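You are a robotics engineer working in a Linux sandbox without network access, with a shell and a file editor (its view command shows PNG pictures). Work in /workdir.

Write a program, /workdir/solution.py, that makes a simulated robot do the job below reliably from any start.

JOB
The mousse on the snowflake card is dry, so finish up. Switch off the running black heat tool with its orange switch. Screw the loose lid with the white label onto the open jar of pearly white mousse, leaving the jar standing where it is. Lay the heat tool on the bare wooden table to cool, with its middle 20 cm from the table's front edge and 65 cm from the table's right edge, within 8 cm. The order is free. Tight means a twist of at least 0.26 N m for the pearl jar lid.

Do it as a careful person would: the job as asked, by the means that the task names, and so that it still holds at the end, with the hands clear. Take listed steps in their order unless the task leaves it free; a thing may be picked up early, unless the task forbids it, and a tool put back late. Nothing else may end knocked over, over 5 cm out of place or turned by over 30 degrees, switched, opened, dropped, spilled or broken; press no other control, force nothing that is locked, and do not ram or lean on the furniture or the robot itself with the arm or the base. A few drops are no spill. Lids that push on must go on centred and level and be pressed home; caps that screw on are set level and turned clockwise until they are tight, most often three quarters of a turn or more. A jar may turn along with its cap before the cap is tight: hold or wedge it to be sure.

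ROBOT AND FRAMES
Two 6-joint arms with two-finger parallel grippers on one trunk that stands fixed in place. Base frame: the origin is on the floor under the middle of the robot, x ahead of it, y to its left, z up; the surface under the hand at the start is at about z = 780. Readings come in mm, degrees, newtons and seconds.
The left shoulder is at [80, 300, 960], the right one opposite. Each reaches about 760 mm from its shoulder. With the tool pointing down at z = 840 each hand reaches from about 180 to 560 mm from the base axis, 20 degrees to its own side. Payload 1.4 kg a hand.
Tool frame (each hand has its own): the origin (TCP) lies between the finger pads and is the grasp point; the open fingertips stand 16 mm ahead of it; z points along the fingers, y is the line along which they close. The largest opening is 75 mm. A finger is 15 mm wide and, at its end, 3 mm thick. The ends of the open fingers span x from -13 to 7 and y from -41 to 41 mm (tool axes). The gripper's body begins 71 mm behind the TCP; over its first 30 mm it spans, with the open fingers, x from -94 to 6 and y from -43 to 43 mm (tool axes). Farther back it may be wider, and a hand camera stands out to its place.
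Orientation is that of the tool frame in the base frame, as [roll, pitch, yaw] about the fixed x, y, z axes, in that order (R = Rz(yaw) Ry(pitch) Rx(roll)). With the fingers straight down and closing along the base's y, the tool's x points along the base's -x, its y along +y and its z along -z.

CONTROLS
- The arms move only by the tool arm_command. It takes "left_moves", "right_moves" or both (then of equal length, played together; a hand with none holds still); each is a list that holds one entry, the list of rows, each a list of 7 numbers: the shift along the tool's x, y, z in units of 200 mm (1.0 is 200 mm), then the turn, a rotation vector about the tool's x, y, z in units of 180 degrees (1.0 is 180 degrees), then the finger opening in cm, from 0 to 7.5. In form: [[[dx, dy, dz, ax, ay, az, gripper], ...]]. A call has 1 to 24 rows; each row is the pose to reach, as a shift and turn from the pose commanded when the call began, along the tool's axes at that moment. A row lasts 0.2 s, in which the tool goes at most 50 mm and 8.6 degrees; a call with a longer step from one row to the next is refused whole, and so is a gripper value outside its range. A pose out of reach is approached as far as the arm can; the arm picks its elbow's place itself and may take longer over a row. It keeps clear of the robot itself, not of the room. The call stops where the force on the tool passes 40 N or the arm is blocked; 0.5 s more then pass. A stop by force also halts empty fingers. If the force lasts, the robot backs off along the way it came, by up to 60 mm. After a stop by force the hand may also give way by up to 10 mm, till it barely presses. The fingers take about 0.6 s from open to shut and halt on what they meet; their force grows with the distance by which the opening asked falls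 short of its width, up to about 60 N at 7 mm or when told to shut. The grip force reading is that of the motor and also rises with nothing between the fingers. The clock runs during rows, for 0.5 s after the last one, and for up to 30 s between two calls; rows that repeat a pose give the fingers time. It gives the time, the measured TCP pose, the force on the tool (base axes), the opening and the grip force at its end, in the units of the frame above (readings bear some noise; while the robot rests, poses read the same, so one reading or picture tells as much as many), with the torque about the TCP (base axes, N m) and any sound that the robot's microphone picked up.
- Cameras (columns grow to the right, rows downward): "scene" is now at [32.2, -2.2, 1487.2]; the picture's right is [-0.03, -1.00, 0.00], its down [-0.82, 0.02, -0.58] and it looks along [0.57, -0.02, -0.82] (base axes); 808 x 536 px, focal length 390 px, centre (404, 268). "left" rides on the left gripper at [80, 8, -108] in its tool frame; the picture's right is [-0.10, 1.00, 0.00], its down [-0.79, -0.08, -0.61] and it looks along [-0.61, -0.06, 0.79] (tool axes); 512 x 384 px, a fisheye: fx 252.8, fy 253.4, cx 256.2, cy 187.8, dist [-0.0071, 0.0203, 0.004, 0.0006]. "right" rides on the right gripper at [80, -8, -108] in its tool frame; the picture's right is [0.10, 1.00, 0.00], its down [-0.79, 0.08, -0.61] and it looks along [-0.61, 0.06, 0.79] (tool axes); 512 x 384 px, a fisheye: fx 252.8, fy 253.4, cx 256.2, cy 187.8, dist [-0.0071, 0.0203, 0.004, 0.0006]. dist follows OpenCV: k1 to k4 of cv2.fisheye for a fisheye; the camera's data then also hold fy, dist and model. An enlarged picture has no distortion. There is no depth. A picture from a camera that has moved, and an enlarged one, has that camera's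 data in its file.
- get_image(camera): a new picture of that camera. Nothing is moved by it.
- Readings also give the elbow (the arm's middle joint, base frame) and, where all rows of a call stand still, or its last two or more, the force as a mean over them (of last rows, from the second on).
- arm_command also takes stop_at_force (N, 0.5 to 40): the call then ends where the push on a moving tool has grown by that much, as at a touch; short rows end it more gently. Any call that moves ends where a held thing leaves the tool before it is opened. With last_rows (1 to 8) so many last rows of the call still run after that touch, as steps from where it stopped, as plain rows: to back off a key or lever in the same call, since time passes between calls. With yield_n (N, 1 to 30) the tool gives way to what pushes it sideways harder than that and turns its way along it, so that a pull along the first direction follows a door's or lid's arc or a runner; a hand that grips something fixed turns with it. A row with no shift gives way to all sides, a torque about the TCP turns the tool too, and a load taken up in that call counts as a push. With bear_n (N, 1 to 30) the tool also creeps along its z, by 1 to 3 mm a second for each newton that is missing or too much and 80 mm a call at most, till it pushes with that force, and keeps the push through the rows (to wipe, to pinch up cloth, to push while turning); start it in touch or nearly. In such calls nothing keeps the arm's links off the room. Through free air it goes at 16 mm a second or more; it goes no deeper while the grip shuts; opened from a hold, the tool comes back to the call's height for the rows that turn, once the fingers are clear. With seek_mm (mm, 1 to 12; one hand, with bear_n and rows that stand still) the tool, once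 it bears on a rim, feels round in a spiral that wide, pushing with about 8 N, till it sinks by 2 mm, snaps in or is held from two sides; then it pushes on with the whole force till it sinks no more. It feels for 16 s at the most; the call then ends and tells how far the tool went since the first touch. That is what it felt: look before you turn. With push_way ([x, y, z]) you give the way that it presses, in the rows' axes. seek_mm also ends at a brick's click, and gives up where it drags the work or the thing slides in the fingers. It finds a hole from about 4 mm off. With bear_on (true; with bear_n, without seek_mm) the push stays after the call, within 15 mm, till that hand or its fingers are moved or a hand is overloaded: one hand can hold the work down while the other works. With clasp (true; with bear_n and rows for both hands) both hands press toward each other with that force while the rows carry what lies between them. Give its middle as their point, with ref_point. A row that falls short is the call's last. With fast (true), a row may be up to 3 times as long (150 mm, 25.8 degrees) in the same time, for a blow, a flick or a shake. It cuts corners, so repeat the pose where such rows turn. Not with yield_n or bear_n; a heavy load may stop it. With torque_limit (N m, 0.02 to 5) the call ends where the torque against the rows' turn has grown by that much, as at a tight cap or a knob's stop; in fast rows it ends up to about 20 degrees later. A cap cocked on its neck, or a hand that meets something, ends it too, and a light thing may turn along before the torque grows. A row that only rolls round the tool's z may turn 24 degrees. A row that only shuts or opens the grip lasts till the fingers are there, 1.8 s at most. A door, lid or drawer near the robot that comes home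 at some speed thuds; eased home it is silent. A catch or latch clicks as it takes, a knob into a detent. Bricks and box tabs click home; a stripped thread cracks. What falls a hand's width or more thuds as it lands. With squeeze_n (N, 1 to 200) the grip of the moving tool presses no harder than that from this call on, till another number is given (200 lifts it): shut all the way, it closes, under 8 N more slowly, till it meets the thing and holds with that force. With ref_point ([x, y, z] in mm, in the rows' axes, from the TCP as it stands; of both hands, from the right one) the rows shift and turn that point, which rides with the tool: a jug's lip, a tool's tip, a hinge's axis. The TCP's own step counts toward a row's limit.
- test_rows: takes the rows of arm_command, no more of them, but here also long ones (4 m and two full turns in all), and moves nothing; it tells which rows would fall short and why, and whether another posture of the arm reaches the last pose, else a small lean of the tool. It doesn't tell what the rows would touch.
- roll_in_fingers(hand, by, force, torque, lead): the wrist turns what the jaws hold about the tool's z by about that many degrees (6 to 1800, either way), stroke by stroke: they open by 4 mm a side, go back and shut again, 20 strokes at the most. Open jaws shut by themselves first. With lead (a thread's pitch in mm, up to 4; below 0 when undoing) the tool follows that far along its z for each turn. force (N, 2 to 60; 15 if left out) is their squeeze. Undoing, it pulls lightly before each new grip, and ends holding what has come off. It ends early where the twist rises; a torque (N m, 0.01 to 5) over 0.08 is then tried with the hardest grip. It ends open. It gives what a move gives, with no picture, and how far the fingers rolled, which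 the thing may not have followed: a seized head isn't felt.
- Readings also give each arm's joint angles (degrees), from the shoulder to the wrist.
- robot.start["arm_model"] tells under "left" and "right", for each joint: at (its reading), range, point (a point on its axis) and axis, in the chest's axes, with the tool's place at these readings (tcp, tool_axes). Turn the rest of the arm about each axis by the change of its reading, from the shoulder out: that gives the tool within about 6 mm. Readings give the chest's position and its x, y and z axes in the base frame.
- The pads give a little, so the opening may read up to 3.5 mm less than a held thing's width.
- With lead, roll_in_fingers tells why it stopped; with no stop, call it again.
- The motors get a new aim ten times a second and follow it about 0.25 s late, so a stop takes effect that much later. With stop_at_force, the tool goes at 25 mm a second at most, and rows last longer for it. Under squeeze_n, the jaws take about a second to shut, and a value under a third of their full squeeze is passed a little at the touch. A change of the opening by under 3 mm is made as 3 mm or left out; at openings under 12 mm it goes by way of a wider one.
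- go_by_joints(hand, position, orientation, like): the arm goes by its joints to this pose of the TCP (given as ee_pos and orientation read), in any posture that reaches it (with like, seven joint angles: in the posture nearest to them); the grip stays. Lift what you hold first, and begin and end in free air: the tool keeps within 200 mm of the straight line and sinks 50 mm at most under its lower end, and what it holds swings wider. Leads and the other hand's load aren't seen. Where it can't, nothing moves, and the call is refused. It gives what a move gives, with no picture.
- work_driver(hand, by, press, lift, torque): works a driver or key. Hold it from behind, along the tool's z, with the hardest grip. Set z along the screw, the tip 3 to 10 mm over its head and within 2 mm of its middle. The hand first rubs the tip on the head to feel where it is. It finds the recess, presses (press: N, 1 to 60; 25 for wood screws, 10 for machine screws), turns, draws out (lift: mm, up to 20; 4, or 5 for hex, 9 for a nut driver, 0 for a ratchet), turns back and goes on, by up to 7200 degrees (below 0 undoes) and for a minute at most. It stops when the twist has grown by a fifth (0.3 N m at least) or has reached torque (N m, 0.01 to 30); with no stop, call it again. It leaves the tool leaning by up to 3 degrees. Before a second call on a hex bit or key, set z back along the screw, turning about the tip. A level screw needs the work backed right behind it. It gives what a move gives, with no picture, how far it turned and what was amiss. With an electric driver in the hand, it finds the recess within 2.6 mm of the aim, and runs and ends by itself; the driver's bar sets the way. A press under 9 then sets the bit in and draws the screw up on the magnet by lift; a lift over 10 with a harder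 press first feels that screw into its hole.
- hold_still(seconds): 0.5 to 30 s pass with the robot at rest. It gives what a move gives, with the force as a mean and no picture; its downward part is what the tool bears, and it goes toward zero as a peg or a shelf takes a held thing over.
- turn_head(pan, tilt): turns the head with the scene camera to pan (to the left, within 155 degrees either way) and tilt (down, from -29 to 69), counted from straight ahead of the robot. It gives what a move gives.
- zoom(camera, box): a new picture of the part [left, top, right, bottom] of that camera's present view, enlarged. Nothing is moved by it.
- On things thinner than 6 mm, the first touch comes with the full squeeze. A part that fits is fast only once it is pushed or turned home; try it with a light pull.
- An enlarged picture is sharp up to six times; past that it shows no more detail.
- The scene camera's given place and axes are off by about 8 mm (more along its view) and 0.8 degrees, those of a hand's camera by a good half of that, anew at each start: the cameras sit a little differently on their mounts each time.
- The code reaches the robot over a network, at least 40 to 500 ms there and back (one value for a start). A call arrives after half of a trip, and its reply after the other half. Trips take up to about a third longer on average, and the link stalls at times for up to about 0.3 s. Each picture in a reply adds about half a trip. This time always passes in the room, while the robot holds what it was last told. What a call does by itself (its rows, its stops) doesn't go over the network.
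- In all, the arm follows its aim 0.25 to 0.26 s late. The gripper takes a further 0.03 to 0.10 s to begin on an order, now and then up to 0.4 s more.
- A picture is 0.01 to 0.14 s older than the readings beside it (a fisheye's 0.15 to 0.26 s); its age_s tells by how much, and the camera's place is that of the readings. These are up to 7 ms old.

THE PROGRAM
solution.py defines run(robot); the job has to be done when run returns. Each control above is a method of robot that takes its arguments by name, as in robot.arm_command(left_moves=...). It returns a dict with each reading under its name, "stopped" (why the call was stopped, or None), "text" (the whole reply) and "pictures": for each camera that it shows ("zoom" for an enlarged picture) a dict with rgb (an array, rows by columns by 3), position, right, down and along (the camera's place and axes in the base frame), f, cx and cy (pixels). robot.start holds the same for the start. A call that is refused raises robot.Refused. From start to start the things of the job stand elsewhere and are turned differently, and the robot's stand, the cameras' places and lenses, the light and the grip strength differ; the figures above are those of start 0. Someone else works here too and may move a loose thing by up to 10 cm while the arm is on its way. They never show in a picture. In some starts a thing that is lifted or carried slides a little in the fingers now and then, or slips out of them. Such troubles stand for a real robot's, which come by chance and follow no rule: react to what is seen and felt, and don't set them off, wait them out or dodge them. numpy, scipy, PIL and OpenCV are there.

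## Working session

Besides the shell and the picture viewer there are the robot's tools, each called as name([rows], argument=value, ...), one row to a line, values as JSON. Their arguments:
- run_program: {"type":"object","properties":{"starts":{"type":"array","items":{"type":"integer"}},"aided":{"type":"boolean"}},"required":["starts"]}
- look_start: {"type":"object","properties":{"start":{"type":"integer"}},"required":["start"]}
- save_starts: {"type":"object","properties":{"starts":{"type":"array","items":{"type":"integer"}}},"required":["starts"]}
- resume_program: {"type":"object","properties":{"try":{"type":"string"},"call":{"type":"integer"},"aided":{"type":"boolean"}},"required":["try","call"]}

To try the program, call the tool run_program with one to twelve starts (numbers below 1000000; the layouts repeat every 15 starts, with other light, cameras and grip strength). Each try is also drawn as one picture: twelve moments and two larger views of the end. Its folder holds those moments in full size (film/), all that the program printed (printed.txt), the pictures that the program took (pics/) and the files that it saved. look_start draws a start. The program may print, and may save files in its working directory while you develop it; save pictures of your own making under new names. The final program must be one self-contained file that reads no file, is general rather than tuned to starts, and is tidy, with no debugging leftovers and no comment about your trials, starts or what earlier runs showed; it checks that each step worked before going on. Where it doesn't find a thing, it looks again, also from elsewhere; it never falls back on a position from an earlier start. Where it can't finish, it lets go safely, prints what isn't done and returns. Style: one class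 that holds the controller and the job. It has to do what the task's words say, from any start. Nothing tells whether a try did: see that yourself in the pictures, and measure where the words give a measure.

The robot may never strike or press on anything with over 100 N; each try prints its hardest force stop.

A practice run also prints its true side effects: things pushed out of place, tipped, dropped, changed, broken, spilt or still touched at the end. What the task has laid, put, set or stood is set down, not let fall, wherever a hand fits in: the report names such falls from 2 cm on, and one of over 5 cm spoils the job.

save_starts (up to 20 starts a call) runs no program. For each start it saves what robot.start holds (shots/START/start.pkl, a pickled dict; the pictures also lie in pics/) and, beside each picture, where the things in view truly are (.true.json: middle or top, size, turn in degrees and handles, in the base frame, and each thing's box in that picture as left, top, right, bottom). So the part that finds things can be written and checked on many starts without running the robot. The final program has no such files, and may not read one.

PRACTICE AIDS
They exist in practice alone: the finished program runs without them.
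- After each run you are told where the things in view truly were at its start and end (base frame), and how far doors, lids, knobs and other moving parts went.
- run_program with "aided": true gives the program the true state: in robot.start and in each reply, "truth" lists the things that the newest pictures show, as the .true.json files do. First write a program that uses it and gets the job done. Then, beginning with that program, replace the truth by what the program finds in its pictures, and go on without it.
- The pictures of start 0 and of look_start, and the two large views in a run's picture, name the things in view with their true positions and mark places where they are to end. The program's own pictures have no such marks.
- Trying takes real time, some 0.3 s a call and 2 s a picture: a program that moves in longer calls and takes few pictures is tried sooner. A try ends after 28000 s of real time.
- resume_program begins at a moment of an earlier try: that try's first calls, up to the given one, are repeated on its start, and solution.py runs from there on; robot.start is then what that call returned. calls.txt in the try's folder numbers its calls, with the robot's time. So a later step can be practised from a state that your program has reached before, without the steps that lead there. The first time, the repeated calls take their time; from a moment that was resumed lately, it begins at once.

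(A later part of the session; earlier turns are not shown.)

run_program(starts=[20,22,38,19,25,26,29,17], aided=true)

```text
start 20: the program ran to its end; ended at 138 s after 84 calls; force stops 0; side effects: none; picture: runs/048_start20/film.png
truly, at the start (base frame, mm): heat tool switch middle [517.0, -103.0, 841.0], turned to 14.0 degrees (shut 0.0, open 14.0); pearl mousse jar middle [348.0, 41.0, 795.0], turned -45.0 degrees; heat tool middle [541.0, -78.0, 813.0], turned 45.0 degrees; craft table middle [602.0, 0.0, 390.0], turned -90.0 degrees; plain teal card middle [495.0, 385.0, 780.0], its own corners [[436.0, 451.0, 780.0], [446.0, 311.0, 780.0], [554.0, 319.0, 780.0], [544.0, 459.0, 780.0]], 100% lying open; pearl jar lid middle [340.0, 160.0, 787.0], turned -90.0 degrees; craft spatula middle [300.0, 404.0, 786.0], turned -90.0 degrees; heat tool cord middle [555.0, -409.0, 788.0]; right tape strip middle [583.0, -132.0, 789.0], turned -90.0 degrees; white card middle [630.0, 390.0, 780.0], its own corners [[582.0, 464.0, 780.0], [570.0, 325.0, 780.0], [678.0, 316.0, 780.0], [690.0, 455.0, 780.0]], 100% lying open; wire stand middle [582.0, -102.0, 813.0], turned to 0.0 degrees (shut 0.0, open 65.0); snowflake stencil middle [577.0, -57.0, 787.0], turned -84.0 degrees; heat tool plug middle [580.0, -575.0, 828.0], turned -90.0 degrees; left tape strip middle [543.0, 4.0, 789.0], turned -90.0 degrees; teal snowflake card middle [612.0, 46.0, 787.0], its own corners [[525.0, 62.0, 787.0], [618.0, -43.0, 788.0], [698.0, 29.0, 787.0], [606.0, 134.0, 787.0]], 100% lying open; brown gift tag middle [750.0, 370.0, 781.0], turned -82.0 degrees
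truly, at the end (base frame, mm): heat tool switch middle [355.0, -216.0, 834.0], turned to -0.1 degrees (shut 0.0, open 14.0); pearl mousse jar middle [348.0, 41.0, 795.0], turned -45.0 degrees; heat tool middle [349.0, -181.0, 806.0], turned 97.0 degrees; craft table middle [602.0, 0.0, 390.0], turned -90.0 degrees; craft spatula middle [300.0, 404.0, 786.0], turned -90.0 degrees; plain teal card middle [495.0, 385.0, 780.0], its own corners [[436.0, 451.0, 780.0], [446.0, 311.0, 780.0], [554.0, 319.0, 780.0], [544.0, 459.0, 780.0]], 100% lying open; pearl jar lid middle [340.0, 160.0, 787.0], turned -90.0 degrees; wire stand middle [393.0, -164.0, 804.0], turned to 0.7 degrees (shut 0.0, open 65.0); heat tool cord middle [559.0, -446.0, 788.0]; heat tool plug middle [580.0, -575.0, 828.0], turned -90.0 degrees; white card middle [630.0, 390.0, 780.0], its own corners [[582.0, 464.0, 780.0], [570.0, 325.0, 780.0], [678.0, 316.0, 780.0], [690.0, 455.0, 780.0]], 100% lying open; cotton rag middle [545.0, 696.0, 781.0], its own corners [[427.0, 809.0, 781.0], [428.0, 593.0, 781.0], [647.0, 592.0, 781.0], [647.0, 807.0, 782.0]], 100% lying open; right tape strip middle [584.0, -127.0, 789.0], turned -90.0 degrees
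truly, parts that move: heat tool switch turns from 0 (shut) to 14 (open) degrees: 14 at the start, -2.5 to 14 on the way, -0.1 at the end; wire stand turns from 0 (shut) to 65 (open) degrees: 0 at the start, 0 to 0.8 on the way, 0.7 at the end
0.0
DROP r t 34.8 [ 512.7 -103.4  837.9] F [ 4.1  2.3 -3.4] T [-3.  2.  5.] w 51.5 tool [535, -79, 835] 45.0 6 
DROP done r t 36.6 [ 517.1 -101.6  846.4] F [ 2.4  1.2 -3.1] T [-10.   4.  -3.] w 74.6 tool [541, -75, 814] 46.0 2 
Trouble: emulated slip
The result True True

start 22: the program ran to its end; ended at 130 s after 100 calls; force stops 0; side effects: none; picture: runs/048_start22/film.png
truly, at the start (base frame, mm): heat tool switch middle [617.0, -103.0, 841.0], turned to 14.0 degrees (shut 0.0, open 14.0); pearl mousse jar middle [432.0, 69.0, 795.0], turned 82.0 degrees; heat tool middle [641.0, -78.0, 813.0], turned 45.0 degrees; craft table middle [702.0, 0.0, 390.0], turned -90.0 degrees; craft spatula middle [400.0, 404.0, 786.0], turned -90.0 degrees; pearl jar lid middle [440.0, 160.0, 787.0], turned -90.0 degrees; plain teal card middle [595.0, 385.0, 780.0], its own corners [[536.0, 451.0, 780.0], [546.0, 311.0, 780.0], [654.0, 319.0, 780.0], [644.0, 459.0, 780.0]], 100% lying open; heat tool cord middle [655.0, -409.0, 788.0]; right tape strip middle [683.0, -132.0, 789.0], turned -90.0 degrees; wire stand middle [682.0, -102.0, 813.0], turned to 0.0 degrees (shut 0.0, open 65.0); white card middle [730.0, 390.0, 780.0], its own corners [[682.0, 464.0, 780.0], [670.0, 325.0, 780.0], [778.0, 316.0, 780.0], [790.0, 455.0, 780.0]], 100% lying open; snowflake stencil middle [677.0, -57.0, 787.0], turned -84.0 degrees; left tape strip middle [643.0, 4.0, 789.0], turned -90.0 degrees; heat tool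 plug middle [680.0, -575.0, 828.0], turned -90.0 degrees; teal snowflake card middle [712.0, 46.0, 787.0], its own corners [[625.0, 62.0, 787.0], [718.0, -43.0, 788.0], [798.0, 29.0, 787.0], [706.0, 134.0, 787.0]], 100% lying open
truly, at the end (base frame, mm): heat tool switch middle [430.0, -231.0, 834.0], turned to -0.1 degrees (shut 0.0, open 14.0); pearl mousse jar middle [432.0, 69.0, 795.0], turned 82.0 degrees; heat tool middle [436.0, -197.0, 806.0], turned 79.0 degrees; craft table middle [702.0, 0.0, 390.0], turned -90.0 degrees; craft spatula middle [400.0, 404.0, 786.0], turned -90.0 degrees; wire stand middle [483.0, -194.0, 804.0], turned to 0.0 degrees (shut 0.0, open 65.0); pearl jar lid middle [440.0, 160.0, 787.0], turned -90.0 degrees; plain teal card middle [595.0, 385.0, 780.0], its own corners [[536.0, 451.0, 780.0], [546.0, 311.0, 780.0], [654.0, 319.0, 780.0], [644.0, 459.0, 780.0]], 100% lying open; heat tool cord middle [629.0, -445.0, 788.0]; heat tool plug middle [680.0, -575.0, 828.0], turned -90.0 degrees
truly, parts that move: heat tool switch turns from 0 (shut) to 14 (open) degrees: 14 at the start, -2.5 to 14 on the way, -0.1 at the end; wire stand turns from 0 (shut) to 65 (open) degrees: 0 at the start, 0 to 0 on the way, 0 at the end
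0.15
DROP r t 30.2 [ 588.1 -118.4  835.1] F [ 6.8  1.8 -4. ] T [-11.  11.  -5.] w 51.8 tool [604, -97, 836] 50.0 5 
DROP done r t 31.6 [ 596.  -115.7  849.1] F [ 4.   1.2 -2. ] T [-7.  8. -5.] w 74.8 tool [609, -93, 813] 50.0 0 
Trouble: emulated slip
The result True True

start 38: the program ran to its end; ended at 153 s after 108 calls; force stops 0; side effects: none; picture: runs/048_start38/film.png
truly, at the start (base frame, mm): heat tool switch middle [617.0, -53.0, 841.0], turned to 14.0 degrees (shut 0.0, open 14.0); pearl mousse jar middle [477.0, 96.0, 795.0], turned -6.0 degrees; heat tool middle [641.0, -28.0, 813.0], turned 45.0 degrees; craft table middle [702.0, 50.0, 390.0], turned -90.0 degrees; pearl jar lid middle [440.0, 210.0, 787.0], turned -90.0 degrees; craft spatula middle [400.0, 454.0, 786.0], turned -90.0 degrees; plain teal card middle [595.0, 435.0, 780.0], its own corners [[536.0, 501.0, 780.0], [546.0, 361.0, 780.0], [654.0, 369.0, 780.0], [644.0, 509.0, 780.0]], 100% lying open; heat tool cord middle [655.0, -359.0, 788.0]; left tape strip middle [643.0, 54.0, 789.0], turned -90.0 degrees; heat tool plug middle [680.0, -525.0, 828.0], turned -90.0 degrees; right tape strip middle [683.0, -82.0, 789.0], turned -90.0 degrees; white card middle [730.0, 440.0, 780.0], its own corners [[682.0, 514.0, 780.0], [670.0, 375.0, 780.0], [778.0, 366.0, 780.0], [790.0, 505.0, 780.0]], 100% lying open; wire stand middle [682.0, -52.0, 813.0], turned to 0.0 degrees (shut 0.0, open 65.0); teal snowflake card middle [712.0, 96.0, 787.0], its own corners [[625.0, 112.0, 787.0], [718.0, 7.0, 788.0], [798.0, 79.0, 787.0], [706.0, 184.0, 787.0]], 100% lying open; snowflake stencil middle [677.0, -7.0, 787.0], turned -84.0 degrees; glass craft mat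 middle [733.0, 41.0, 783.0], turned -90.0 degrees
truly, at the end (base frame, mm): heat tool switch middle [426.0, -199.0, 834.0], turned to -0.1 degrees (shut 0.0, open 14.0); pearl mousse jar middle [477.0, 96.0, 795.0], turned -6.0 degrees; heat tool middle [439.0, -166.0, 806.0], turned 66.0 degrees; craft table middle [702.0, 50.0, 390.0], turned -90.0 degrees; craft spatula middle [400.0, 454.0, 786.0], turned -90.0 degrees; pearl jar lid middle [440.0, 210.0, 787.0], turned -90.0 degrees; wire stand middle [486.0, -174.0, 804.0], turned to 0.0 degrees (shut 0.0, open 65.0); plain teal card middle [595.0, 435.0, 780.0], its own corners [[536.0, 501.0, 780.0], [546.0, 361.0, 780.0], [654.0, 369.0, 780.0], [644.0, 509.0, 780.0]], 100% lying open; heat tool cord middle [607.0, -395.0, 788.0]; heat tool plug middle [680.0, -525.0, 828.0], turned -90.0 degrees
truly, parts that move: heat tool switch turns from 0 (shut) to 14 (open) degrees: 14 at the start, -2.2 to 14 on the way, -0.1 at the end; wire stand turns from 0 (shut) to 65 (open) degrees: 0 at the start, 0 to 0 on the way, 0 at the end
0.3
Trouble: the right hand was stopped: stopped in row 6 (right hand): the held thing left the tool; the commanded pose is now the measured one
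DROP r t 63.9 [561.  -94.9 832.1] F [ 9.7  2.8 -5.3] T [-6. 18.  3.] w 51.5 tool [578, -68, 832] 53.0 6 
DROP done r t 65.4 [567.6 -92.7 841.1] F [ 2.6  1.1 -2.8] T [ -8.   9. -10.] w 74.9 tool [583, -65, 813] 54.0 3 
Trouble: emulated slip
The result True True

start 19: the program ran to its end; ended at 110 s after 85 calls; force stops 0; side effects: none; picture: runs/048_start19/film.png
truly, at the start (base frame, mm): heat tool switch middle [567.0, -103.0, 841.0], turned to 14.0 degrees (shut 0.0, open 14.0); pearl mousse jar middle [365.0, 16.0, 795.0], turned -141.0 degrees; heat tool middle [591.0, -78.0, 813.0], turned 45.0 degrees; craft table middle [652.0, 0.0, 390.0], turned -90.0 degrees; pearl jar lid middle [390.0, 160.0, 787.0], turned -90.0 degrees; craft spatula middle [350.0, 404.0, 786.0], turned -90.0 degrees; plain teal card middle [545.0, 385.0, 780.0], its own corners [[486.0, 451.0, 780.0], [496.0, 311.0, 780.0], [604.0, 319.0, 780.0], [594.0, 459.0, 780.0]], 100% lying open; heat tool cord middle [605.0, -409.0, 788.0]; right tape strip middle [633.0, -132.0, 789.0], turned -90.0 degrees; white card middle [680.0, 390.0, 780.0], its own corners [[632.0, 464.0, 780.0], [620.0, 325.0, 780.0], [728.0, 316.0, 780.0], [740.0, 455.0, 780.0]], 100% lying open; wire stand middle [632.0, -102.0, 813.0], turned to 0.0 degrees (shut 0.0, open 65.0); snowflake stencil middle [627.0, -57.0, 787.0], turned -84.0 degrees; heat tool plug middle [630.0, -575.0, 828.0], turned -90.0 degrees; left tape strip middle [593.0, 4.0, 789.0], turned -90.0 degrees; teal snowflake card middle [662.0, 46.0, 787.0], its own corners [[575.0, 62.0, 787.0], [668.0, -43.0, 788.0], [748.0, 29.0, 787.0], [656.0, 134.0, 787.0]], 100% lying open; far tape strip middle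 [713.0, -35.0, 789.0], turned -90.0 degrees
truly, at the end (base frame, mm): heat tool switch middle [370.0, -238.0, 834.0], turned to -0.1 degrees (shut 0.0, open 14.0); pearl mousse jar middle [365.0, 16.0, 795.0], turned -141.0 degrees; heat tool middle [387.0, -208.0, 806.0], turned 59.0 degrees; craft table middle [652.0, 0.0, 390.0], turned -90.0 degrees; craft spatula middle [350.0, 404.0, 786.0], turned -90.0 degrees; wire stand middle [432.0, -222.0, 804.0], turned to 0.0 degrees (shut 0.0, open 65.0); heat tool cord middle [536.0, -435.0, 788.0]; pearl jar lid middle [390.0, 160.0, 787.0], turned -90.0 degrees; plain teal card middle [545.0, 385.0, 780.0], its own corners [[486.0, 451.0, 780.0], [496.0, 311.0, 780.0], [604.0, 319.0, 780.0], [594.0, 459.0, 780.0]], 100% lying open; heat tool plug middle [630.0, -575.0, 828.0], turned -90.0 degrees; white card middle [680.0, 390.0, 780.0], its own corners [[632.0, 464.0, 780.0], [620.0, 325.0, 780.0], [728.0, 316.0, 780.0], [740.0, 455.0, 780.0]], 100% lying open
truly, parts that move: heat tool switch turns from 0 (shut) to 14 (open) degrees: 14 at the start, -1.9 to 14 on the way, -0.1 at the end; wire stand turns from 0 (shut) to 65 (open) degrees: 0 at the start, 0 to 0 on the way, 0 at the end
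0.45
DROP r t 29.2 [ 482.8 -162.9  833.5] F [ 5.4  1.6 -4.1] T [-10.   9.  -8.] w 51.5 tool [500, -138, 831] 55.0 3 
DROP done r t 30.7 [ 485.5 -160.4  836.9] F [ 2.6  0.9 -3.1] T [-10.  10.  -7.] w 74.6 tool [501, -137, 813] 58.0 1 
Trouble: emulated slip
The result True True

start 25: the program ran to its end; ended at 129 s after 98 calls; force stops 0; side effects: none; picture: runs/048_start25/film.png
truly, at the start (base frame, mm): heat tool switch middle [567.0, -103.0, 841.0], turned to 14.0 degrees (shut 0.0, open 14.0); pearl mousse jar middle [413.0, -17.0, 795.0], turned -124.0 degrees; heat tool middle [591.0, -78.0, 813.0], turned 45.0 degrees; craft table middle [652.0, 0.0, 390.0], turned -90.0 degrees; pearl jar lid middle [390.0, 160.0, 787.0], turned -90.0 degrees; craft spatula middle [350.0, 404.0, 786.0], turned -90.0 degrees; plain teal card middle [545.0, 385.0, 780.0], its own corners [[486.0, 451.0, 780.0], [496.0, 311.0, 780.0], [604.0, 319.0, 780.0], [594.0, 459.0, 780.0]], 100% lying open; heat tool cord middle [605.0, -409.0, 788.0]; right tape strip middle [633.0, -132.0, 789.0], turned -90.0 degrees; white card middle [680.0, 390.0, 780.0], its own corners [[632.0, 464.0, 780.0], [620.0, 325.0, 780.0], [728.0, 316.0, 780.0], [740.0, 455.0, 780.0]], 100% lying open; wire stand middle [632.0, -102.0, 813.0], turned to 0.0 degrees (shut 0.0, open 65.0); snowflake stencil middle [627.0, -57.0, 787.0], turned -84.0 degrees; left tape strip middle [593.0, 4.0, 789.0], turned -90.0 degrees; heat tool plug middle [630.0, -575.0, 828.0], turned -90.0 degrees; teal snowflake card middle [662.0, 46.0, 787.0], its own corners [[575.0, 62.0, 787.0], [668.0, -43.0, 788.0], [748.0, 29.0, 787.0], [656.0, 134.0, 787.0]], 100% lying open; far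 tape strip middle [713.0, -35.0, 789.0], turned -90.0 degrees
truly, at the end (base frame, mm): heat tool switch middle [384.0, -233.0, 834.0], turned to -0.1 degrees (shut 0.0, open 14.0); pearl mousse jar middle [413.0, -17.0, 795.0], turned -124.0 degrees; heat tool middle [374.0, -199.0, 806.0], turned 104.0 degrees; craft table middle [652.0, 0.0, 390.0], turned -90.0 degrees; craft spatula middle [350.0, 404.0, 786.0], turned -90.0 degrees; wire stand middle [415.0, -176.0, 804.0], turned to 0.0 degrees (shut 0.0, open 65.0); pearl jar lid middle [390.0, 160.0, 787.0], turned -90.0 degrees; plain teal card middle [545.0, 385.0, 780.0], its own corners [[486.0, 451.0, 780.0], [496.0, 311.0, 780.0], [604.0, 319.0, 780.0], [594.0, 459.0, 780.0]], 100% lying open; heat tool cord middle [614.0, -449.0, 787.0]; heat tool plug middle [630.0, -575.0, 828.0], turned -90.0 degrees; white card middle [680.0, 390.0, 780.0], its own corners [[632.0, 464.0, 780.0], [620.0, 325.0, 780.0], [728.0, 316.0, 780.0], [740.0, 455.0, 780.0]], 100% lying open
truly, parts that move: heat tool switch turns from 0 (shut) to 14 (open) degrees: 14 at the start, -2.4 to 14 on the way, -0.1 at the end; wire stand turns from 0 (shut) to 65 (open) degrees: 0 at the start, 0 to 0 on the way, 0 at the end
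0.6
DROP r t 34.0 [ 479.1 -180.2  837.9] F [ 5.4  0.  -3.7] T [-16.   4.  -7.] w 51.5 tool [482, -148, 838] 83.0 6 
DROP done r t 35.5 [ 480.6 -176.4  844.7] F [ 2.4  0.5 -2.7] T [-9.  6. -4.] w 74.5 tool [467, -139, 806] 81.0 15 
Trouble: emulated slip
The result True True

start 26: the program ran to its end; ended at 123 s after 89 calls; force stops 0; side effects: none; picture: runs/048_start26/film.png
truly, at the start (base frame, mm): heat tool switch middle [517.0, -103.0, 841.0], turned to 14.0 degrees (shut 0.0, open 14.0); pearl mousse jar middle [312.0, 26.0, 795.0], turned -48.0 degrees; heat tool middle [541.0, -78.0, 813.0], turned 45.0 degrees; craft table middle [602.0, 0.0, 390.0], turned -90.0 degrees; plain teal card middle [495.0, 385.0, 780.0], its own corners [[436.0, 451.0, 780.0], [446.0, 311.0, 780.0], [554.0, 319.0, 780.0], [544.0, 459.0, 780.0]], 100% lying open; pearl jar lid middle [340.0, 160.0, 787.0], turned -90.0 degrees; craft spatula middle [300.0, 404.0, 786.0], turned -90.0 degrees; heat tool cord middle [555.0, -409.0, 788.0]; right tape strip middle [583.0, -132.0, 789.0], turned -90.0 degrees; white card middle [630.0, 390.0, 780.0], its own corners [[582.0, 464.0, 780.0], [570.0, 325.0, 780.0], [678.0, 316.0, 780.0], [690.0, 455.0, 780.0]], 100% lying open; wire stand middle [582.0, -102.0, 813.0], turned to 0.0 degrees (shut 0.0, open 65.0); snowflake stencil middle [577.0, -57.0, 787.0], turned -84.0 degrees; heat tool plug middle [580.0, -575.0, 828.0], turned -90.0 degrees; left tape strip middle [543.0, 4.0, 789.0], turned -90.0 degrees; teal snowflake card middle [612.0, 46.0, 787.0], its own corners [[525.0, 62.0, 787.0], [618.0, -43.0, 788.0], [698.0, 29.0, 787.0], [606.0, 134.0, 787.0]], 100% lying open; brown gift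 tag middle [750.0, 370.0, 781.0], turned -82.0 degrees
truly, at the end (base frame, mm): heat tool switch middle [345.0, -287.0, 834.0], turned to -0.1 degrees (shut 0.0, open 14.0); pearl mousse jar middle [312.0, 26.0, 795.0], turned -48.0 degrees; heat tool middle [347.0, -252.0, 806.0], turned 86.0 degrees; craft table middle [602.0, 0.0, 390.0], turned -90.0 degrees; craft spatula middle [300.0, 404.0, 786.0], turned -90.0 degrees; wire stand middle [393.0, -244.0, 806.0], turned to 0.0 degrees (shut 0.0, open 65.0); plain teal card middle [495.0, 385.0, 780.0], its own corners [[436.0, 451.0, 780.0], [446.0, 311.0, 780.0], [554.0, 319.0, 780.0], [544.0, 459.0, 780.0]], 100% lying open; pearl jar lid middle [340.0, 160.0, 787.0], turned -90.0 degrees; heat tool cord middle [561.0, -462.0, 787.0]; heat tool plug middle [580.0, -575.0, 828.0], turned -90.0 degrees; white card middle [630.0, 390.0, 780.0], its own corners [[582.0, 464.0, 780.0], [570.0, 325.0, 780.0], [678.0, 316.0, 780.0], [690.0, 455.0, 780.0]], 100% lying open; cotton rag middle [545.0, 696.0, 781.0], its own corners [[427.0, 809.0, 781.0], [428.0, 593.0, 781.0], [647.0, 592.0, 781.0], [647.0, 807.0, 782.0]], 100% lying open; right tape strip middle [583.0, -132.0, 789.0], turned -90.0 degrees
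truly, parts that move: heat tool switch turns from 0 (shut) to 14 (open) degrees: 14 at the start, -2 to 14 on the way, -0.1 at the end; wire stand turns from 0 (shut) to 65 (open) degrees: 0 at the start, 0 to 0 on the way, 0 at the end
0.8
DROP r t 35.6 [ 399.8 -225.3  830.4] F [ 3.8 -0.5 -5.1] T [-16.   5.  -4.] w 51.7 tool [407, -195, 839] 73.0 8 
DROP done r t 37.1 [ 400.8 -221.7  835.1] F [ 2.   0.5 -2.4] T [-8.  9. -8.] w 74.6 tool [409, -164, 806] 74.0 8 
Trouble: emulated slip
The result True True

start 29: the program ran to its end; ended at 146 s after 83 calls; force stops 0; side effects: none; picture: runs/048_start29/film.png
truly, at the start (base frame, mm): heat tool switch middle [517.0, -103.0, 841.0], turned to 14.0 degrees (shut 0.0, open 14.0); pearl mousse jar middle [277.0, 72.0, 795.0], turned 4.0 degrees; heat tool middle [541.0, -78.0, 813.0], turned 45.0 degrees; craft table middle [602.0, 0.0, 390.0], turned -90.0 degrees; plain teal card middle [495.0, 385.0, 780.0], its own corners [[436.0, 451.0, 780.0], [446.0, 311.0, 780.0], [554.0, 319.0, 780.0], [544.0, 459.0, 780.0]], 100% lying open; pearl jar lid middle [340.0, 160.0, 787.0], turned -90.0 degrees; craft spatula middle [300.0, 404.0, 786.0], turned -90.0 degrees; heat tool cord middle [555.0, -409.0, 788.0]; right tape strip middle [583.0, -132.0, 789.0], turned -90.0 degrees; white card middle [630.0, 390.0, 780.0], its own corners [[582.0, 464.0, 780.0], [570.0, 325.0, 780.0], [678.0, 316.0, 780.0], [690.0, 455.0, 780.0]], 100% lying open; wire stand middle [582.0, -102.0, 813.0], turned to 0.0 degrees (shut 0.0, open 65.0); snowflake stencil middle [577.0, -57.0, 787.0], turned -84.0 degrees; heat tool plug middle [580.0, -575.0, 828.0], turned -90.0 degrees; left tape strip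 middle [543.0, 4.0, 789.0], turned -90.0 degrees; teal snowflake card middle [612.0, 46.0, 787.0], its own corners [[525.0, 62.0, 787.0], [618.0, -43.0, 788.0], [698.0, 29.0, 787.0], [606.0, 134.0, 787.0]], 100% lying open; brown gift tag middle [750.0, 370.0, 781.0], turned -82.0 degrees
truly, at the end (base frame, mm): heat tool switch middle [366.0, -231.0, 834.0], turned to -0.1 degrees (shut 0.0, open 14.0); pearl mousse jar middle [277.0, 72.0, 795.0], turned 4.0 degrees; heat tool middle [364.0, -196.0, 806.0], turned 92.0 degrees; craft table middle [602.0, 0.0, 390.0], turned -90.0 degrees; craft spatula middle [300.0, 404.0, 786.0], turned -90.0 degrees; plain teal card middle [495.0, 385.0, 780.0], its own corners [[436.0, 451.0, 780.0], [446.0, 311.0, 780.0], [554.0, 319.0, 780.0], [544.0, 459.0, 780.0]], 100% lying open; pearl jar lid middle [340.0, 160.0, 787.0], turned -90.0 degrees; wire stand middle [409.0, -183.0, 804.0], turned to 0.0 degrees (shut 0.0, open 65.0); heat tool cord middle [561.0, -451.0, 787.0]; heat tool plug middle [580.0, -575.0, 828.0], turned -90.0 degrees; white card middle [630.0, 390.0, 780.0], its own corners [[582.0, 464.0, 780.0], [570.0, 325.0, 780.0], [678.0, 316.0, 780.0], [690.0, 455.0, 780.0]], 100% lying open; cotton rag middle [545.0, 696.0, 781.0], its own corners [[427.0, 809.0, 781.0], [428.0, 593.0, 781.0], [647.0, 592.0, 781.0], [647.0, 807.0, 782.0]], 100% lying open; right tape strip middle [583.0, -132.0, 789.0], turned -90.0 degrees
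truly, parts that move: heat tool switch turns from 0 (shut) to 14 (open) degrees: 14 at the start, -2.3 to 14 on the way, -0.1 at the end; wire stand turns from 0 (shut) to 65 (open) degrees: 0 at the start, 0 to 0 on the way, 0 at the end
0.95
DROP r t 43.7 [ 372.6 -223.   815.7] F [ 1.6 -0.4 -4.1] T [-9.  9. -6.] w 51.7 tool [365, -186, 818] 98.0 4 
DROP done r t 45.5 [ 374.2 -221.   817.1] F [ 1.6  0.4 -2.8] T [-15.  10.  -2.] w 74.8 tool [366, -187, 806] 88.0 2 
Trouble: emulated slip
The result True True

start 17: the program ran to its end; ended at 118 s after 90 calls; force stops 0; side effects: none; picture: runs/048_start17/film.png
truly, at the start (base frame, mm): heat tool switch middle [617.0, -153.0, 841.0], turned to 14.0 degrees (shut 0.0, open 14.0); pearl mousse jar middle [420.0, -60.0, 795.0], turned 141.0 degrees; heat tool middle [641.0, -128.0, 813.0], turned 45.0 degrees; craft table middle [702.0, -50.0, 390.0], turned -90.0 degrees; craft spatula middle [400.0, 354.0, 786.0], turned -90.0 degrees; pearl jar lid middle [440.0, 110.0, 787.0], turned -90.0 degrees; plain teal card middle [595.0, 335.0, 780.0], its own corners [[536.0, 401.0, 780.0], [546.0, 261.0, 780.0], [654.0, 269.0, 780.0], [644.0, 409.0, 780.0]], 100% lying open; heat tool cord middle [655.0, -459.0, 788.0]; right tape strip middle [683.0, -182.0, 789.0], turned -90.0 degrees; wire stand middle [682.0, -152.0, 813.0], turned to 0.0 degrees (shut 0.0, open 65.0); white card middle [730.0, 340.0, 780.0], its own corners [[682.0, 414.0, 780.0], [670.0, 275.0, 780.0], [778.0, 266.0, 780.0], [790.0, 405.0, 780.0]], 100% lying open; snowflake stencil middle [677.0, -107.0, 787.0], turned -84.0 degrees; left tape strip middle [643.0, -46.0, 789.0], turned -90.0 degrees; glass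 craft mat middle [733.0, -59.0, 783.0], turned -90.0 degrees; heat tool plug middle [680.0, -625.0, 828.0], turned -90.0 degrees; far tape strip middle [763.0, -85.0, 789.0], turned -90.0 degrees
truly, at the end (base frame, mm): heat tool switch middle [435.0, -288.0, 834.0], turned to -0.1 degrees (shut 0.0, open 14.0); pearl mousse jar middle [420.0, -60.0, 795.0], turned 141.0 degrees; heat tool middle [446.0, -255.0, 806.0], turned 70.0 degrees; craft table middle [702.0, -50.0, 390.0], turned -90.0 degrees; craft spatula middle [400.0, 354.0, 786.0], turned -90.0 degrees; wire stand middle [493.0, -260.0, 804.0], turned to 0.0 degrees (shut 0.0, open 65.0); pearl jar lid middle [440.0, 110.0, 787.0], turned -90.0 degrees; plain teal card middle [595.0, 335.0, 780.0], its own corners [[536.0, 401.0, 780.0], [546.0, 261.0, 780.0], [654.0, 269.0, 780.0], [644.0, 409.0, 780.0]], 100% lying open; heat tool cord middle [618.0, -494.0, 788.0]
truly, parts that move: heat tool switch turns from 0 (shut) to 14 (open) degrees: 14 at the start, -2.4 to 14 on the way, -0.1 at the end; wire stand turns from 0 (shut) to 65 (open) degrees: 0 at the start, 0 to 0 on the way, 0 at the end
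0.38
DROP r t 31.6 [ 562.1 -195.3  838.7] F [ 6.8  0.9 -3.9] T [-12.  12.  -9.] w 51.8 tool [577, -175, 837] 53.0 7 
DROP done r t 33.0 [ 569.4 -192.7  849.8] F [ 5.5  0.8 -1.9] T [-7. 11. -8.] w 74.6 tool [587, -163, 813] 54.0 3 
Trouble: emulated slip
The result True True
```

```bash
cd /workdir && head -24 runs/048_start38/log.txt | cut -c1-200; echo; sed -n 1,30p runs/048_start26/log.txt | cut -c1-200
```

```text
eat_tool/carry_heat_tool r t 17.2 [601.3 -77.2 929. ] F [-9.5 -3.  -3.5] T [ 1. -8. -9.] w 74.9 tool [641, -28, 813] 45.0 0 switch [617, -53, 841] 14.0  stand [682, -52, 813] 0.0  
    tool [601.9 -65.6 813.9] [45.8 -1.   0.2] 13.4 True end [11.8 -6.4 64.8]
    tool [601.6 -66.8 813.5] [46.5 -1.3  0.5] 10.6 True end [21.1 -0.  29.5]
l/carry_heat_tool/settle r t 24.1 [619.2 -49.9 814.4] F [-6.7 -3.   0. ] T [-5.  1. -2.] w 74.9 tool [641, -28, 813] 45.0 0 switch [617, -53, 841] 14.0  stand [682, -52, 813] 0.0  
grip r t 26.0 [620.5 -48.9 814.3] F [3.2 0.7 1.6] T [-13.  22.  -1.] w 51.5 tool [642, -28, 813] 46.0 0 stand [683, -52, 813] 0.0  
ool/carry_heat_tool/bear r t 28.3 [623.1 -46.8 817.9] F [ 9.   3.7 -3.6] T [-15.   7.   1.] w 51.5 tool [643, -23, 818] 46.0 6 switch [616, -50, 842] 14.0  stand [683, -46, 820] -0.0  
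l/carry_heat_tool/settle r t 30.6 [626.9 -44.1 858.4] F [ 0.2  0.6 -0.1] T [-1. -3.  0.] w 0.0 tool [643, -26, 813] 46.0 0 switch [619, -51, 841] 14.0  stand [684, -49, 813] 0.0  stopped in row 6 (rig
Trouble: the right hand was stopped: stopped in row 6 (right hand): the held thing left the tool; the commanded pose is now the measured one
grip r t 32.1 [626.8 -44.  858.4] F [-1.2 -0.3 -0.3] T [ 4. -4.  0.] w 74.9 tool [643, -26, 813] 46.0 0 stand [684, -49, 813] 0.0  
eat_tool/carry_heat_tool r t 47.1 [596.5 -75.9 924.7] F [-7.7 -2.6 -1. ] T [-1. -5. -6.] w 74.9 tool [643, -26, 813] 46.0 0 switch [619, -51, 841] 14.0  stand [684, -49, 813] 0.0  
    tool [604.6 -64.1 814.2] [46.3 -1.3 -0. ] 12.1 True end [12.1 -4.3 63.8]
    tool [604.1 -64.9 814.7] [47.5 -1.2  0.8] 11.8 True end [19.5  0.3 28.8]
l/carry_heat_tool/settle r t 55.2 [619.9 -48.1 819.7] F [-5.9 -2.2  1.1] T [-5.  6. -4.] w 74.9 tool [643, -26, 813] 46.0 0 switch [619, -51, 841] 14.0  stand [684, -49, 813] 0.0  
l/carry_heat_tool/settle r t 56.3 [621.1 -48.4 814.9] F [-4.2 -1.9 -0.4] T [-5.  2. -1.] w 74.9 tool [643, -26, 813] 46.0 0 switch [619, -51, 841] 14.0  stand [684, -49, 813] 0.0  
grip r t 57.6 [621.1 -48.4 814.7] F [-8.9 -3.4  0.8] T [  2. -14.  -1.] w 51.5 tool [643, -26, 813] 46.0 0 stand [684, -49, 813] 0.0  
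ool/carry_heat_tool/bear r t 59.9 [622.5 -46.2 818.2] F [ 9.7  3.9 -3.9] T [-16.   7.  -1.] w 51.5 tool [643, -21, 818] 47.0 6 switch [617, -48, 842] 14.0  stand [684, -44, 819] -0.0  
l/carry_heat_tool/settle r t 61.8 [619.9 -50.2 833.9] F [ 7.7  3.3 -4.5] T [-8. -3. -6.] w 51.5 tool [640, -25, 834] 46.0 6 switch [614, -52, 858] 14.0  stand [681, -48, 835] -0.0  
eat_tool/carry_heat_tool r t 63.9 [561.  -94.9 832.1] F [ 9.7  2.8 -5.3] T [-6. 18.  3.] w 51.5 tool [578, -68, 832] 53.0 6 switch [557, -99, 856] 14.0  stand [622, -86, 832] -0.0  
DROP r t 63.9 [561.  -94.9 832.1] F [ 9.7  2.8 -5.3] T [-6. 18.  3.] w 51.5 tool [578, -68, 832] 53.0 6 
DROP done r t 65.4 [567.6 -92.7 841.1] F [ 2.6  1.1 -2.8] T [ -8.   9. -10.] w 74.9 tool [583, -65, 813] 54.0 3 
Trouble: emulated slip
clear_hands/let_go/relax r t 67.5 [575.2 -88.9 851.2] F [ 5.4  1.8 -1.1] T [-7.  5. -5.] w 74.9 tool [583, -65, 813] 54.0 3 switch [563, -94, 841] 14.0  stand [626, -83, 811] 0.0  
eat_tool/carry_heat_tool r t 81.7 [ 546.3 -118.5  930.1] F [-6.7 -1.9 -1.2] T [-4. -7. -7.] w 74.9 tool [583, -65, 813] 54.0 3 switch [563, -94, 841] 14.0  stand [626, -83, 811] 0.0  
    tool [ 549.1 -108.1  814. ] [54.5 -1.4  3.4] 12.9 True end [14.6 -2.9 68.3]

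eat_tool/carry_heat_tool r t 16.3 [ 511.1 -124.4  924.2] F [-5.7 -0.9 -0.7] T [-2.  2. -6.] w 74.9 tool [541, -78, 813] 45.0 0 switch [517, -103, 841] 14.0  stand [582, -102, 813] 0.0  
    tool [ 506.3 -116.1  814.3] [46.6  0.2 -2.8] 15.4 True end [ 18.3 -14.8  65.1]
    tool [ 505.2 -114.4  814.3] [45.4  0.3 -3.9] 10.6 True end [17.7 -3.1 27.8]
l/carry_heat_tool/settle r t 22.9 [521.  -98.6 811. ] F [-2.2 -1.6  0.2] T [-8.  3.  3.] w 74.9 tool [541, -78, 813] 45.0 0 switch [517, -103, 841] 14.0  stand [582, -102, 813] 0.0  
l/carry_heat_tool/settle r t 24.0 [521.7 -99.5 812.4] F [-0.3  0.   0. ] T [-2.  1. -5.] w 74.9 tool [541, -78, 813] 45.0 0 switch [517, -103, 841] 14.0  stand [582, -102, 813] 0.0  
grip r t 25.9 [522.  -98.8 812.5] F [ 1.2  0.5 -0.4] T [7. 0. 0.] w 51.7 tool [543, -80, 813] 46.0 0 stand [584, -103, 813] 0.0  
ool/carry_heat_tool/bear r t 28.2 [524.4 -98.3 814.7] F [ 4.6  2.3 -2.5] T [-18.  12.  -4.] w 51.7 tool [544, -78, 818] 46.0 6 switch [518, -105, 842] 14.0  stand [585, -101, 819] -0.0  
l/carry_heat_tool/settle r t 30.1 [ 515.4 -101.1  827.8] F [ 4.   1.7 -4.7] T [-8. -1.  0.] w 51.7 tool [535, -81, 830] 46.0 5 switch [510, -107, 855] 14.0  stand [576, -104, 831] -0.0  
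l/carry_heat_tool/settle r t 31.4 [ 516.3 -102.3  830.9] F [ 1.2  0.9 -4.9] T [-7.  4. -4.] w 51.7 tool [536, -82, 834] 46.0 5 switch [510, -109, 858] 14.0  stand [577, -105, 834] -0.0  
eat_tool/carry_heat_tool r t 35.6 [ 399.8 -225.3  830.4] F [ 3.8 -0.5 -5.1] T [-16.   5.  -4.] w 51.7 tool [407, -195, 839] 73.0 8 switch [395, -231, 862] 14.0  stand [454, -197, 842] -0.0  
DROP r t 35.6 [ 399.8 -225.3  830.4] F [ 3.8 -0.5 -5.1] T [-16.   5.  -4.] w 51.7 tool [407, -195, 839] 73.0 8 
DROP done r t 37.1 [ 400.8 -221.7  835.1] F [ 2.   0.5 -2.4] T [-8.  9. -8.] w 74.6 tool [409, -164, 806] 74.0 8 
Trouble: emulated slip
clear_hands/let_go/relax r t 39.2 [ 412.5 -216.5  840.8] F [-0.8  0.1 -0.1] T [-6.  8. -2.] w 74.6 tool [409, -164, 806] 74.0 8 switch [396, -197, 834] 14.0  stand [456, -166, 812] -0.0  
eat_tool/carry_heat_tool r t 52.8 [ 414.7 -233.1  915.1] F [-4.2  1.  -0.3] T [-1. -4. -2.] w 74.6 tool [409, -164, 806] 74.0 8 switch [396, -197, 834] 14.0  stand [456, -166, 812] -0.0  
    tool [ 398.7 -221.   804.8] [76.4  2.1 -9.8] 16.4 True end [ 11.4 -25.1  61. ]
    tool [ 397.4 -220.7  805.6] [78.9  2.7 -9. ] 14.4 True end [17.8 -7.4 27.8]
l/carry_heat_tool/settle r t 59.8 [ 399.7 -197.   804.7] F [-0.1 -0.8  2. ] T [-1.  8. -2.] w 74.6 tool [409, -164, 806] 74.0 8 switch [396, -197, 834] 14.0  stand [456, -166, 812] -0.0  
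grip r t 61.6 [ 399.9 -196.7  804.7] F [-0.6 -0.5  2.1] T [-3. -3. -2.] w 52.0 tool [409, -164, 806] 74.0 9 stand [455, -166, 813] -0.0  
ool/carry_heat_tool/bear r t 63.9 [ 400.1 -196.1  808.8] F [ 4.1  0.7 -4.5] T [-17.   0.  -8.] w 52.0 tool [407, -162, 813] 75.0 10 switch [393, -196, 838] 14.0  stand [453, -163, 821] -0.0  
l/carry_heat_tool/settle r t 65.8 [ 394.3 -200.8  823.1] F [ 0.8  0.5 -5.2] T [-17.  -2.  -5.] w 52.0 tool [401, -166, 828] 75.0 9 switch [388, -201, 852] 14.0  stand [448, -167, 835] -0.0  
l/carry_heat_tool/settle r t 67.2 [ 397.9 -199.4  825.9] F [-0.3  0.4 -5.6] T [-18.  -3.   1.] w 52.0 tool [405, -165, 831] 75.0 10 switch [391, -200, 855] 14.0  stand [451, -166, 838] -0.0  
eat_tool/carry_heat_tool r t 69.9 [ 359.9 -276.9  824.1] F [-6.   4.1 -1.7] T [ -4.  -3. -13.] w 52.0 tool [357, -240, 832] 96.0 13 switch [356, -278, 855] 14.0  stand [401, -225, 842] -0.0  
eat_tool/carry_heat_tool r t 71.8 [ 351.5 -287.5  812.5] F [ 2.9 -2.1 -5.1] T [-9. -1.  3.] w 52.0 tool [347, -252, 816] 98.0 10 switch [347, -288, 843] 14.0  stand [390, -235, 825] -0.0  
grip r t 80.3 [ 354.8 -286.5  801.8] F [ 0.1 -0.7  2.1] T [-4. 15. -1.] w 74.9 tool [350, -251, 806] 91.0 1 stand [395, -238, 806] 0.0  
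grip r t 94.0 [ 357.9 -292.4  936.4] F [-3.6 -0.3 -1.2] T [-1. -5.  2.] w 13.5 tool [346, -252, 806] 86.0 0 stand [393, -244, 806] 0.0  
    tool [ 345.5 -312.7  801.6] [88.7  0.9 -0.7] 21.0 True end [ 26.  -12.6  90.2]
    tool [ 345.5 -312.7  802.5] [88.7  1.1 -0.6] 20.1 True end [23.  -0.7 81.6]
    tool [ 344.8 -312.7  803. ] [88.5  1.  -0.6] 19.8 True end [22.4 -1.1 53.4]
    tool [ 343.7 -310.6  806.9] [89.4  0.4 -1.8] -1.4 False end [20.5 -2.7 50.1]
```

```bash
cd /workdir && ls && wc -l src/* && cat dev/final.sh dev/mk.sh && cat src/00_head* src/01_const*
```

```text
__pycache__
dev
pics
runs
shots
solution.py
src
src_ctx3
src_ctx4
src_ctx5
src_ctx6
start0
  109 src/00_head.py
   12 src/01_const.py
  125 src/02_vision.py
   93 src/03_tool.py
   65 src/04_scene.py
  194 src/10_arm.py
   70 src/20_cal.py
  140 src/30_tool.py
  334 src/40_lid.py
   34 src/50_job.py
 1176 total
#!/bin/bash
cd /workdir; { cat src/[0-8]*.py; printf '\n\ndef run(robot):\n    CraftJob(robot).run()\n'; } > solution.py; python3 -m py_compile solution.py; awk 'length > 120' solution.py; wc -l solution.py
#!/bin/bash
cd /workdir; cat src/[0-8]*.py dev/dbg.py "$@" > solution.py; python3 -m py_compile solution.py
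"""Switch off the heat tool, screw the lid onto the mousse jar and lay the heat tool down to cool.

Lengths are in mm and angles in degrees. A pose is a position and a rotation matrix in the base frame.
"""
import contextlib
import itertools
from typing import NamedTuple

import cv2
import numpy as np
from scipy.ndimage import distance_transform_edt, gaussian_filter, gaussian_filter1d, map_coordinates
from scipy.optimize import least_squares
from scipy.spatial.transform import Rotation

X, Y, Z = np.eye(3)
TABLE_Z = 780.0
GOAL_FROM_CORNER = np.array([200.0, 650.0, 0.0])

# The arms. Points of the fingers are in the tool's frame; stiffness is in N m a radian.
JOINTS = [0, 1, 3, 4, 5, 6]
DEAD_BAND = np.array([0.15, 0.6, 0.3, 0.15, 0.18, 0.25])
STIFFNESS = np.array([80.0, 80.0, 80.0, 10.0, 10.0, 10.0])
PARKED = np.array([270.0, 400.0, 900.0])
TIP, FINGER_END, PAD = np.array([6.5, 0.0, 16.0]), np.array([1.0, 0.0, 16.0]), np.array([0.0, 0.0, 11.0])
OPEN, SQUEEZE, WRIST = 7.5, 55.0, 200.0

# The heat tool. Points are in the frame of its orange ring: x to the nozzle, z to the rocker.
TOOL_RADIUS, RING_RADIUS, RING_WIDTH = 26.0, 25.3, 5.0
TOOL_MIDDLE, WAIST, LAMP = np.array([57.0, 0.0, 0.0]), np.array([23.0, 0.0, 0.0]), np.array([-8.1, 0.0, 25.5])
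PIVOT, ROCKER_TOP = np.array([21.8, 0.0, 27.0]), np.array([21.8, 0.0, 32.5])
HEEL, TOOL_WEIGHT = np.array([-25.0, 0.0, -26.0]), 3.5
ROCKER, ROCKER_ON = np.array([12.8, 6.7, 3.7]), 14.0
TOOL_PARTS = np.vstack([np.outer(np.linspace(-65, 179, 10), X), [61.0, -54.0, 0.0]])
TOOL_GIRTHS = np.array([8.0, 22.0, 26.0, 26.0, 26.0, 26.0, 26.0, 26.0, 25.0, 13.0, 3.0])

# The jar and its lid. A zone is a ring's inner radius, outer radius and weight.
JAR_RADIUS, JAR_HEIGHT, THREAD_PITCH = 35.0, 30.0, 4.0
LID_RADIUS, LID_HEIGHT, LABEL_RADIUS = 36.5, 13.5, 29.2
LABEL_ZONES = [(25.7, 28.9, 1.0), (30.1, 34.2, -1.0)]
MOUSSE_ZONES = [(0.0, 30.0, 1.0), (33.0, 40.0, -1.0)]
RIM_ZONES = [(29.0, 30.2, -0.55), (30.2, 31.8, 1.0), (31.8, 32.8, -0.45)]
LID_LEAN, LID_PUSH, HOOK_TILT, STROKE = 10.0, 35.0, 8.0, 75.0
SEAL_TWIST, TIGHT = 0.11, 0.26


def unit(v):
    return v / np.linalg.norm(v, axis=-1, keepdims=True)


def turn(axis, degrees):
    return Rotation.from_rotvec(np.asarray(axis, float) * degrees, degrees=True).as_matrix()


def rotvec(R):
    return Rotation.from_matrix(R).as_rotvec(degrees=True)


def heading(v):
    return np.degrees(np.arctan2(v[1], v[0]))


def pointing(yaw, lean=0.0):
    """Fingers down, closing across the heading yaw, their tips leaning out along it."""
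    return turn(Z, yaw) @ turn(Y, -lean) @ np.diag([-1.0, 1.0, -1.0])


def tilting(start, end):
    """The least turn that takes one direction to another."""
    return Rotation.align_vectors([end], [start])[0].as_matrix()


def angle_between(a, b):
    return np.degrees(np.arccos(np.clip(unit(a) @ unit(b), -1, 1)))


def camera_axes(pic):
    return Rotation.from_matrix(np.array([pic["right"], pic["down"], pic["along"]]).T).as_matrix()


def project(pic, points):
    """Pixels of points in the base frame."""
    c = (np.asarray(points, float) - pic["position"]) @ camera_axes(pic)
    xy = c[..., :2] / np.maximum(c[..., 2:], 1e-3)
    if pic.get("model") == "fisheye":
        r = np.linalg.norm(xy, axis=-1, keepdims=True) + 1e-9
        angle = np.arctan(r)
        xy = xy / r * angle * np.polyval([*pic["dist"][::-1], 1.0], angle ** 2)
    return xy * [pic["f"], pic.get("fy", pic["f"])] + [pic["cx"], pic["cy"]]


def rays(pic, pixels):
    """Directions of pixels of a picture without distortion."""
    xy = (np.asarray(pixels, float) - [pic["cx"], pic["cy"]]) / pic["f"]
    return np.concatenate([xy, np.ones_like(xy[..., :1])], -1) @ camera_axes(pic).T


def on_plane(pic, pixels, point, normal=Z):
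    d = rays(pic, pixels)
    eye = np.asarray(pic["position"], float)
    return eye + d * (((point - eye) @ normal) / (d @ normal))[..., None]


def sample(image, pixels):
    return map_coordinates(image, [pixels[..., 1] - 0.5, pixels[..., 0] - 0.5], order=1, mode="nearest")


def on_side(hand, point):
    """A point of the robot's left side, or its mirror image for the right hand."""
    return np.array(point, float) * [1, 1 if hand == "left" else -1, 1]


class Unfinished(Exception):
    """A step of the job could not be done."""


class Mishap(Exception):
    """Something went amiss that calls for a fresh look and another go."""


class Cramped(Mishap):
    """A push was not begun because the arm's aim would lie in the robot's own body."""
```

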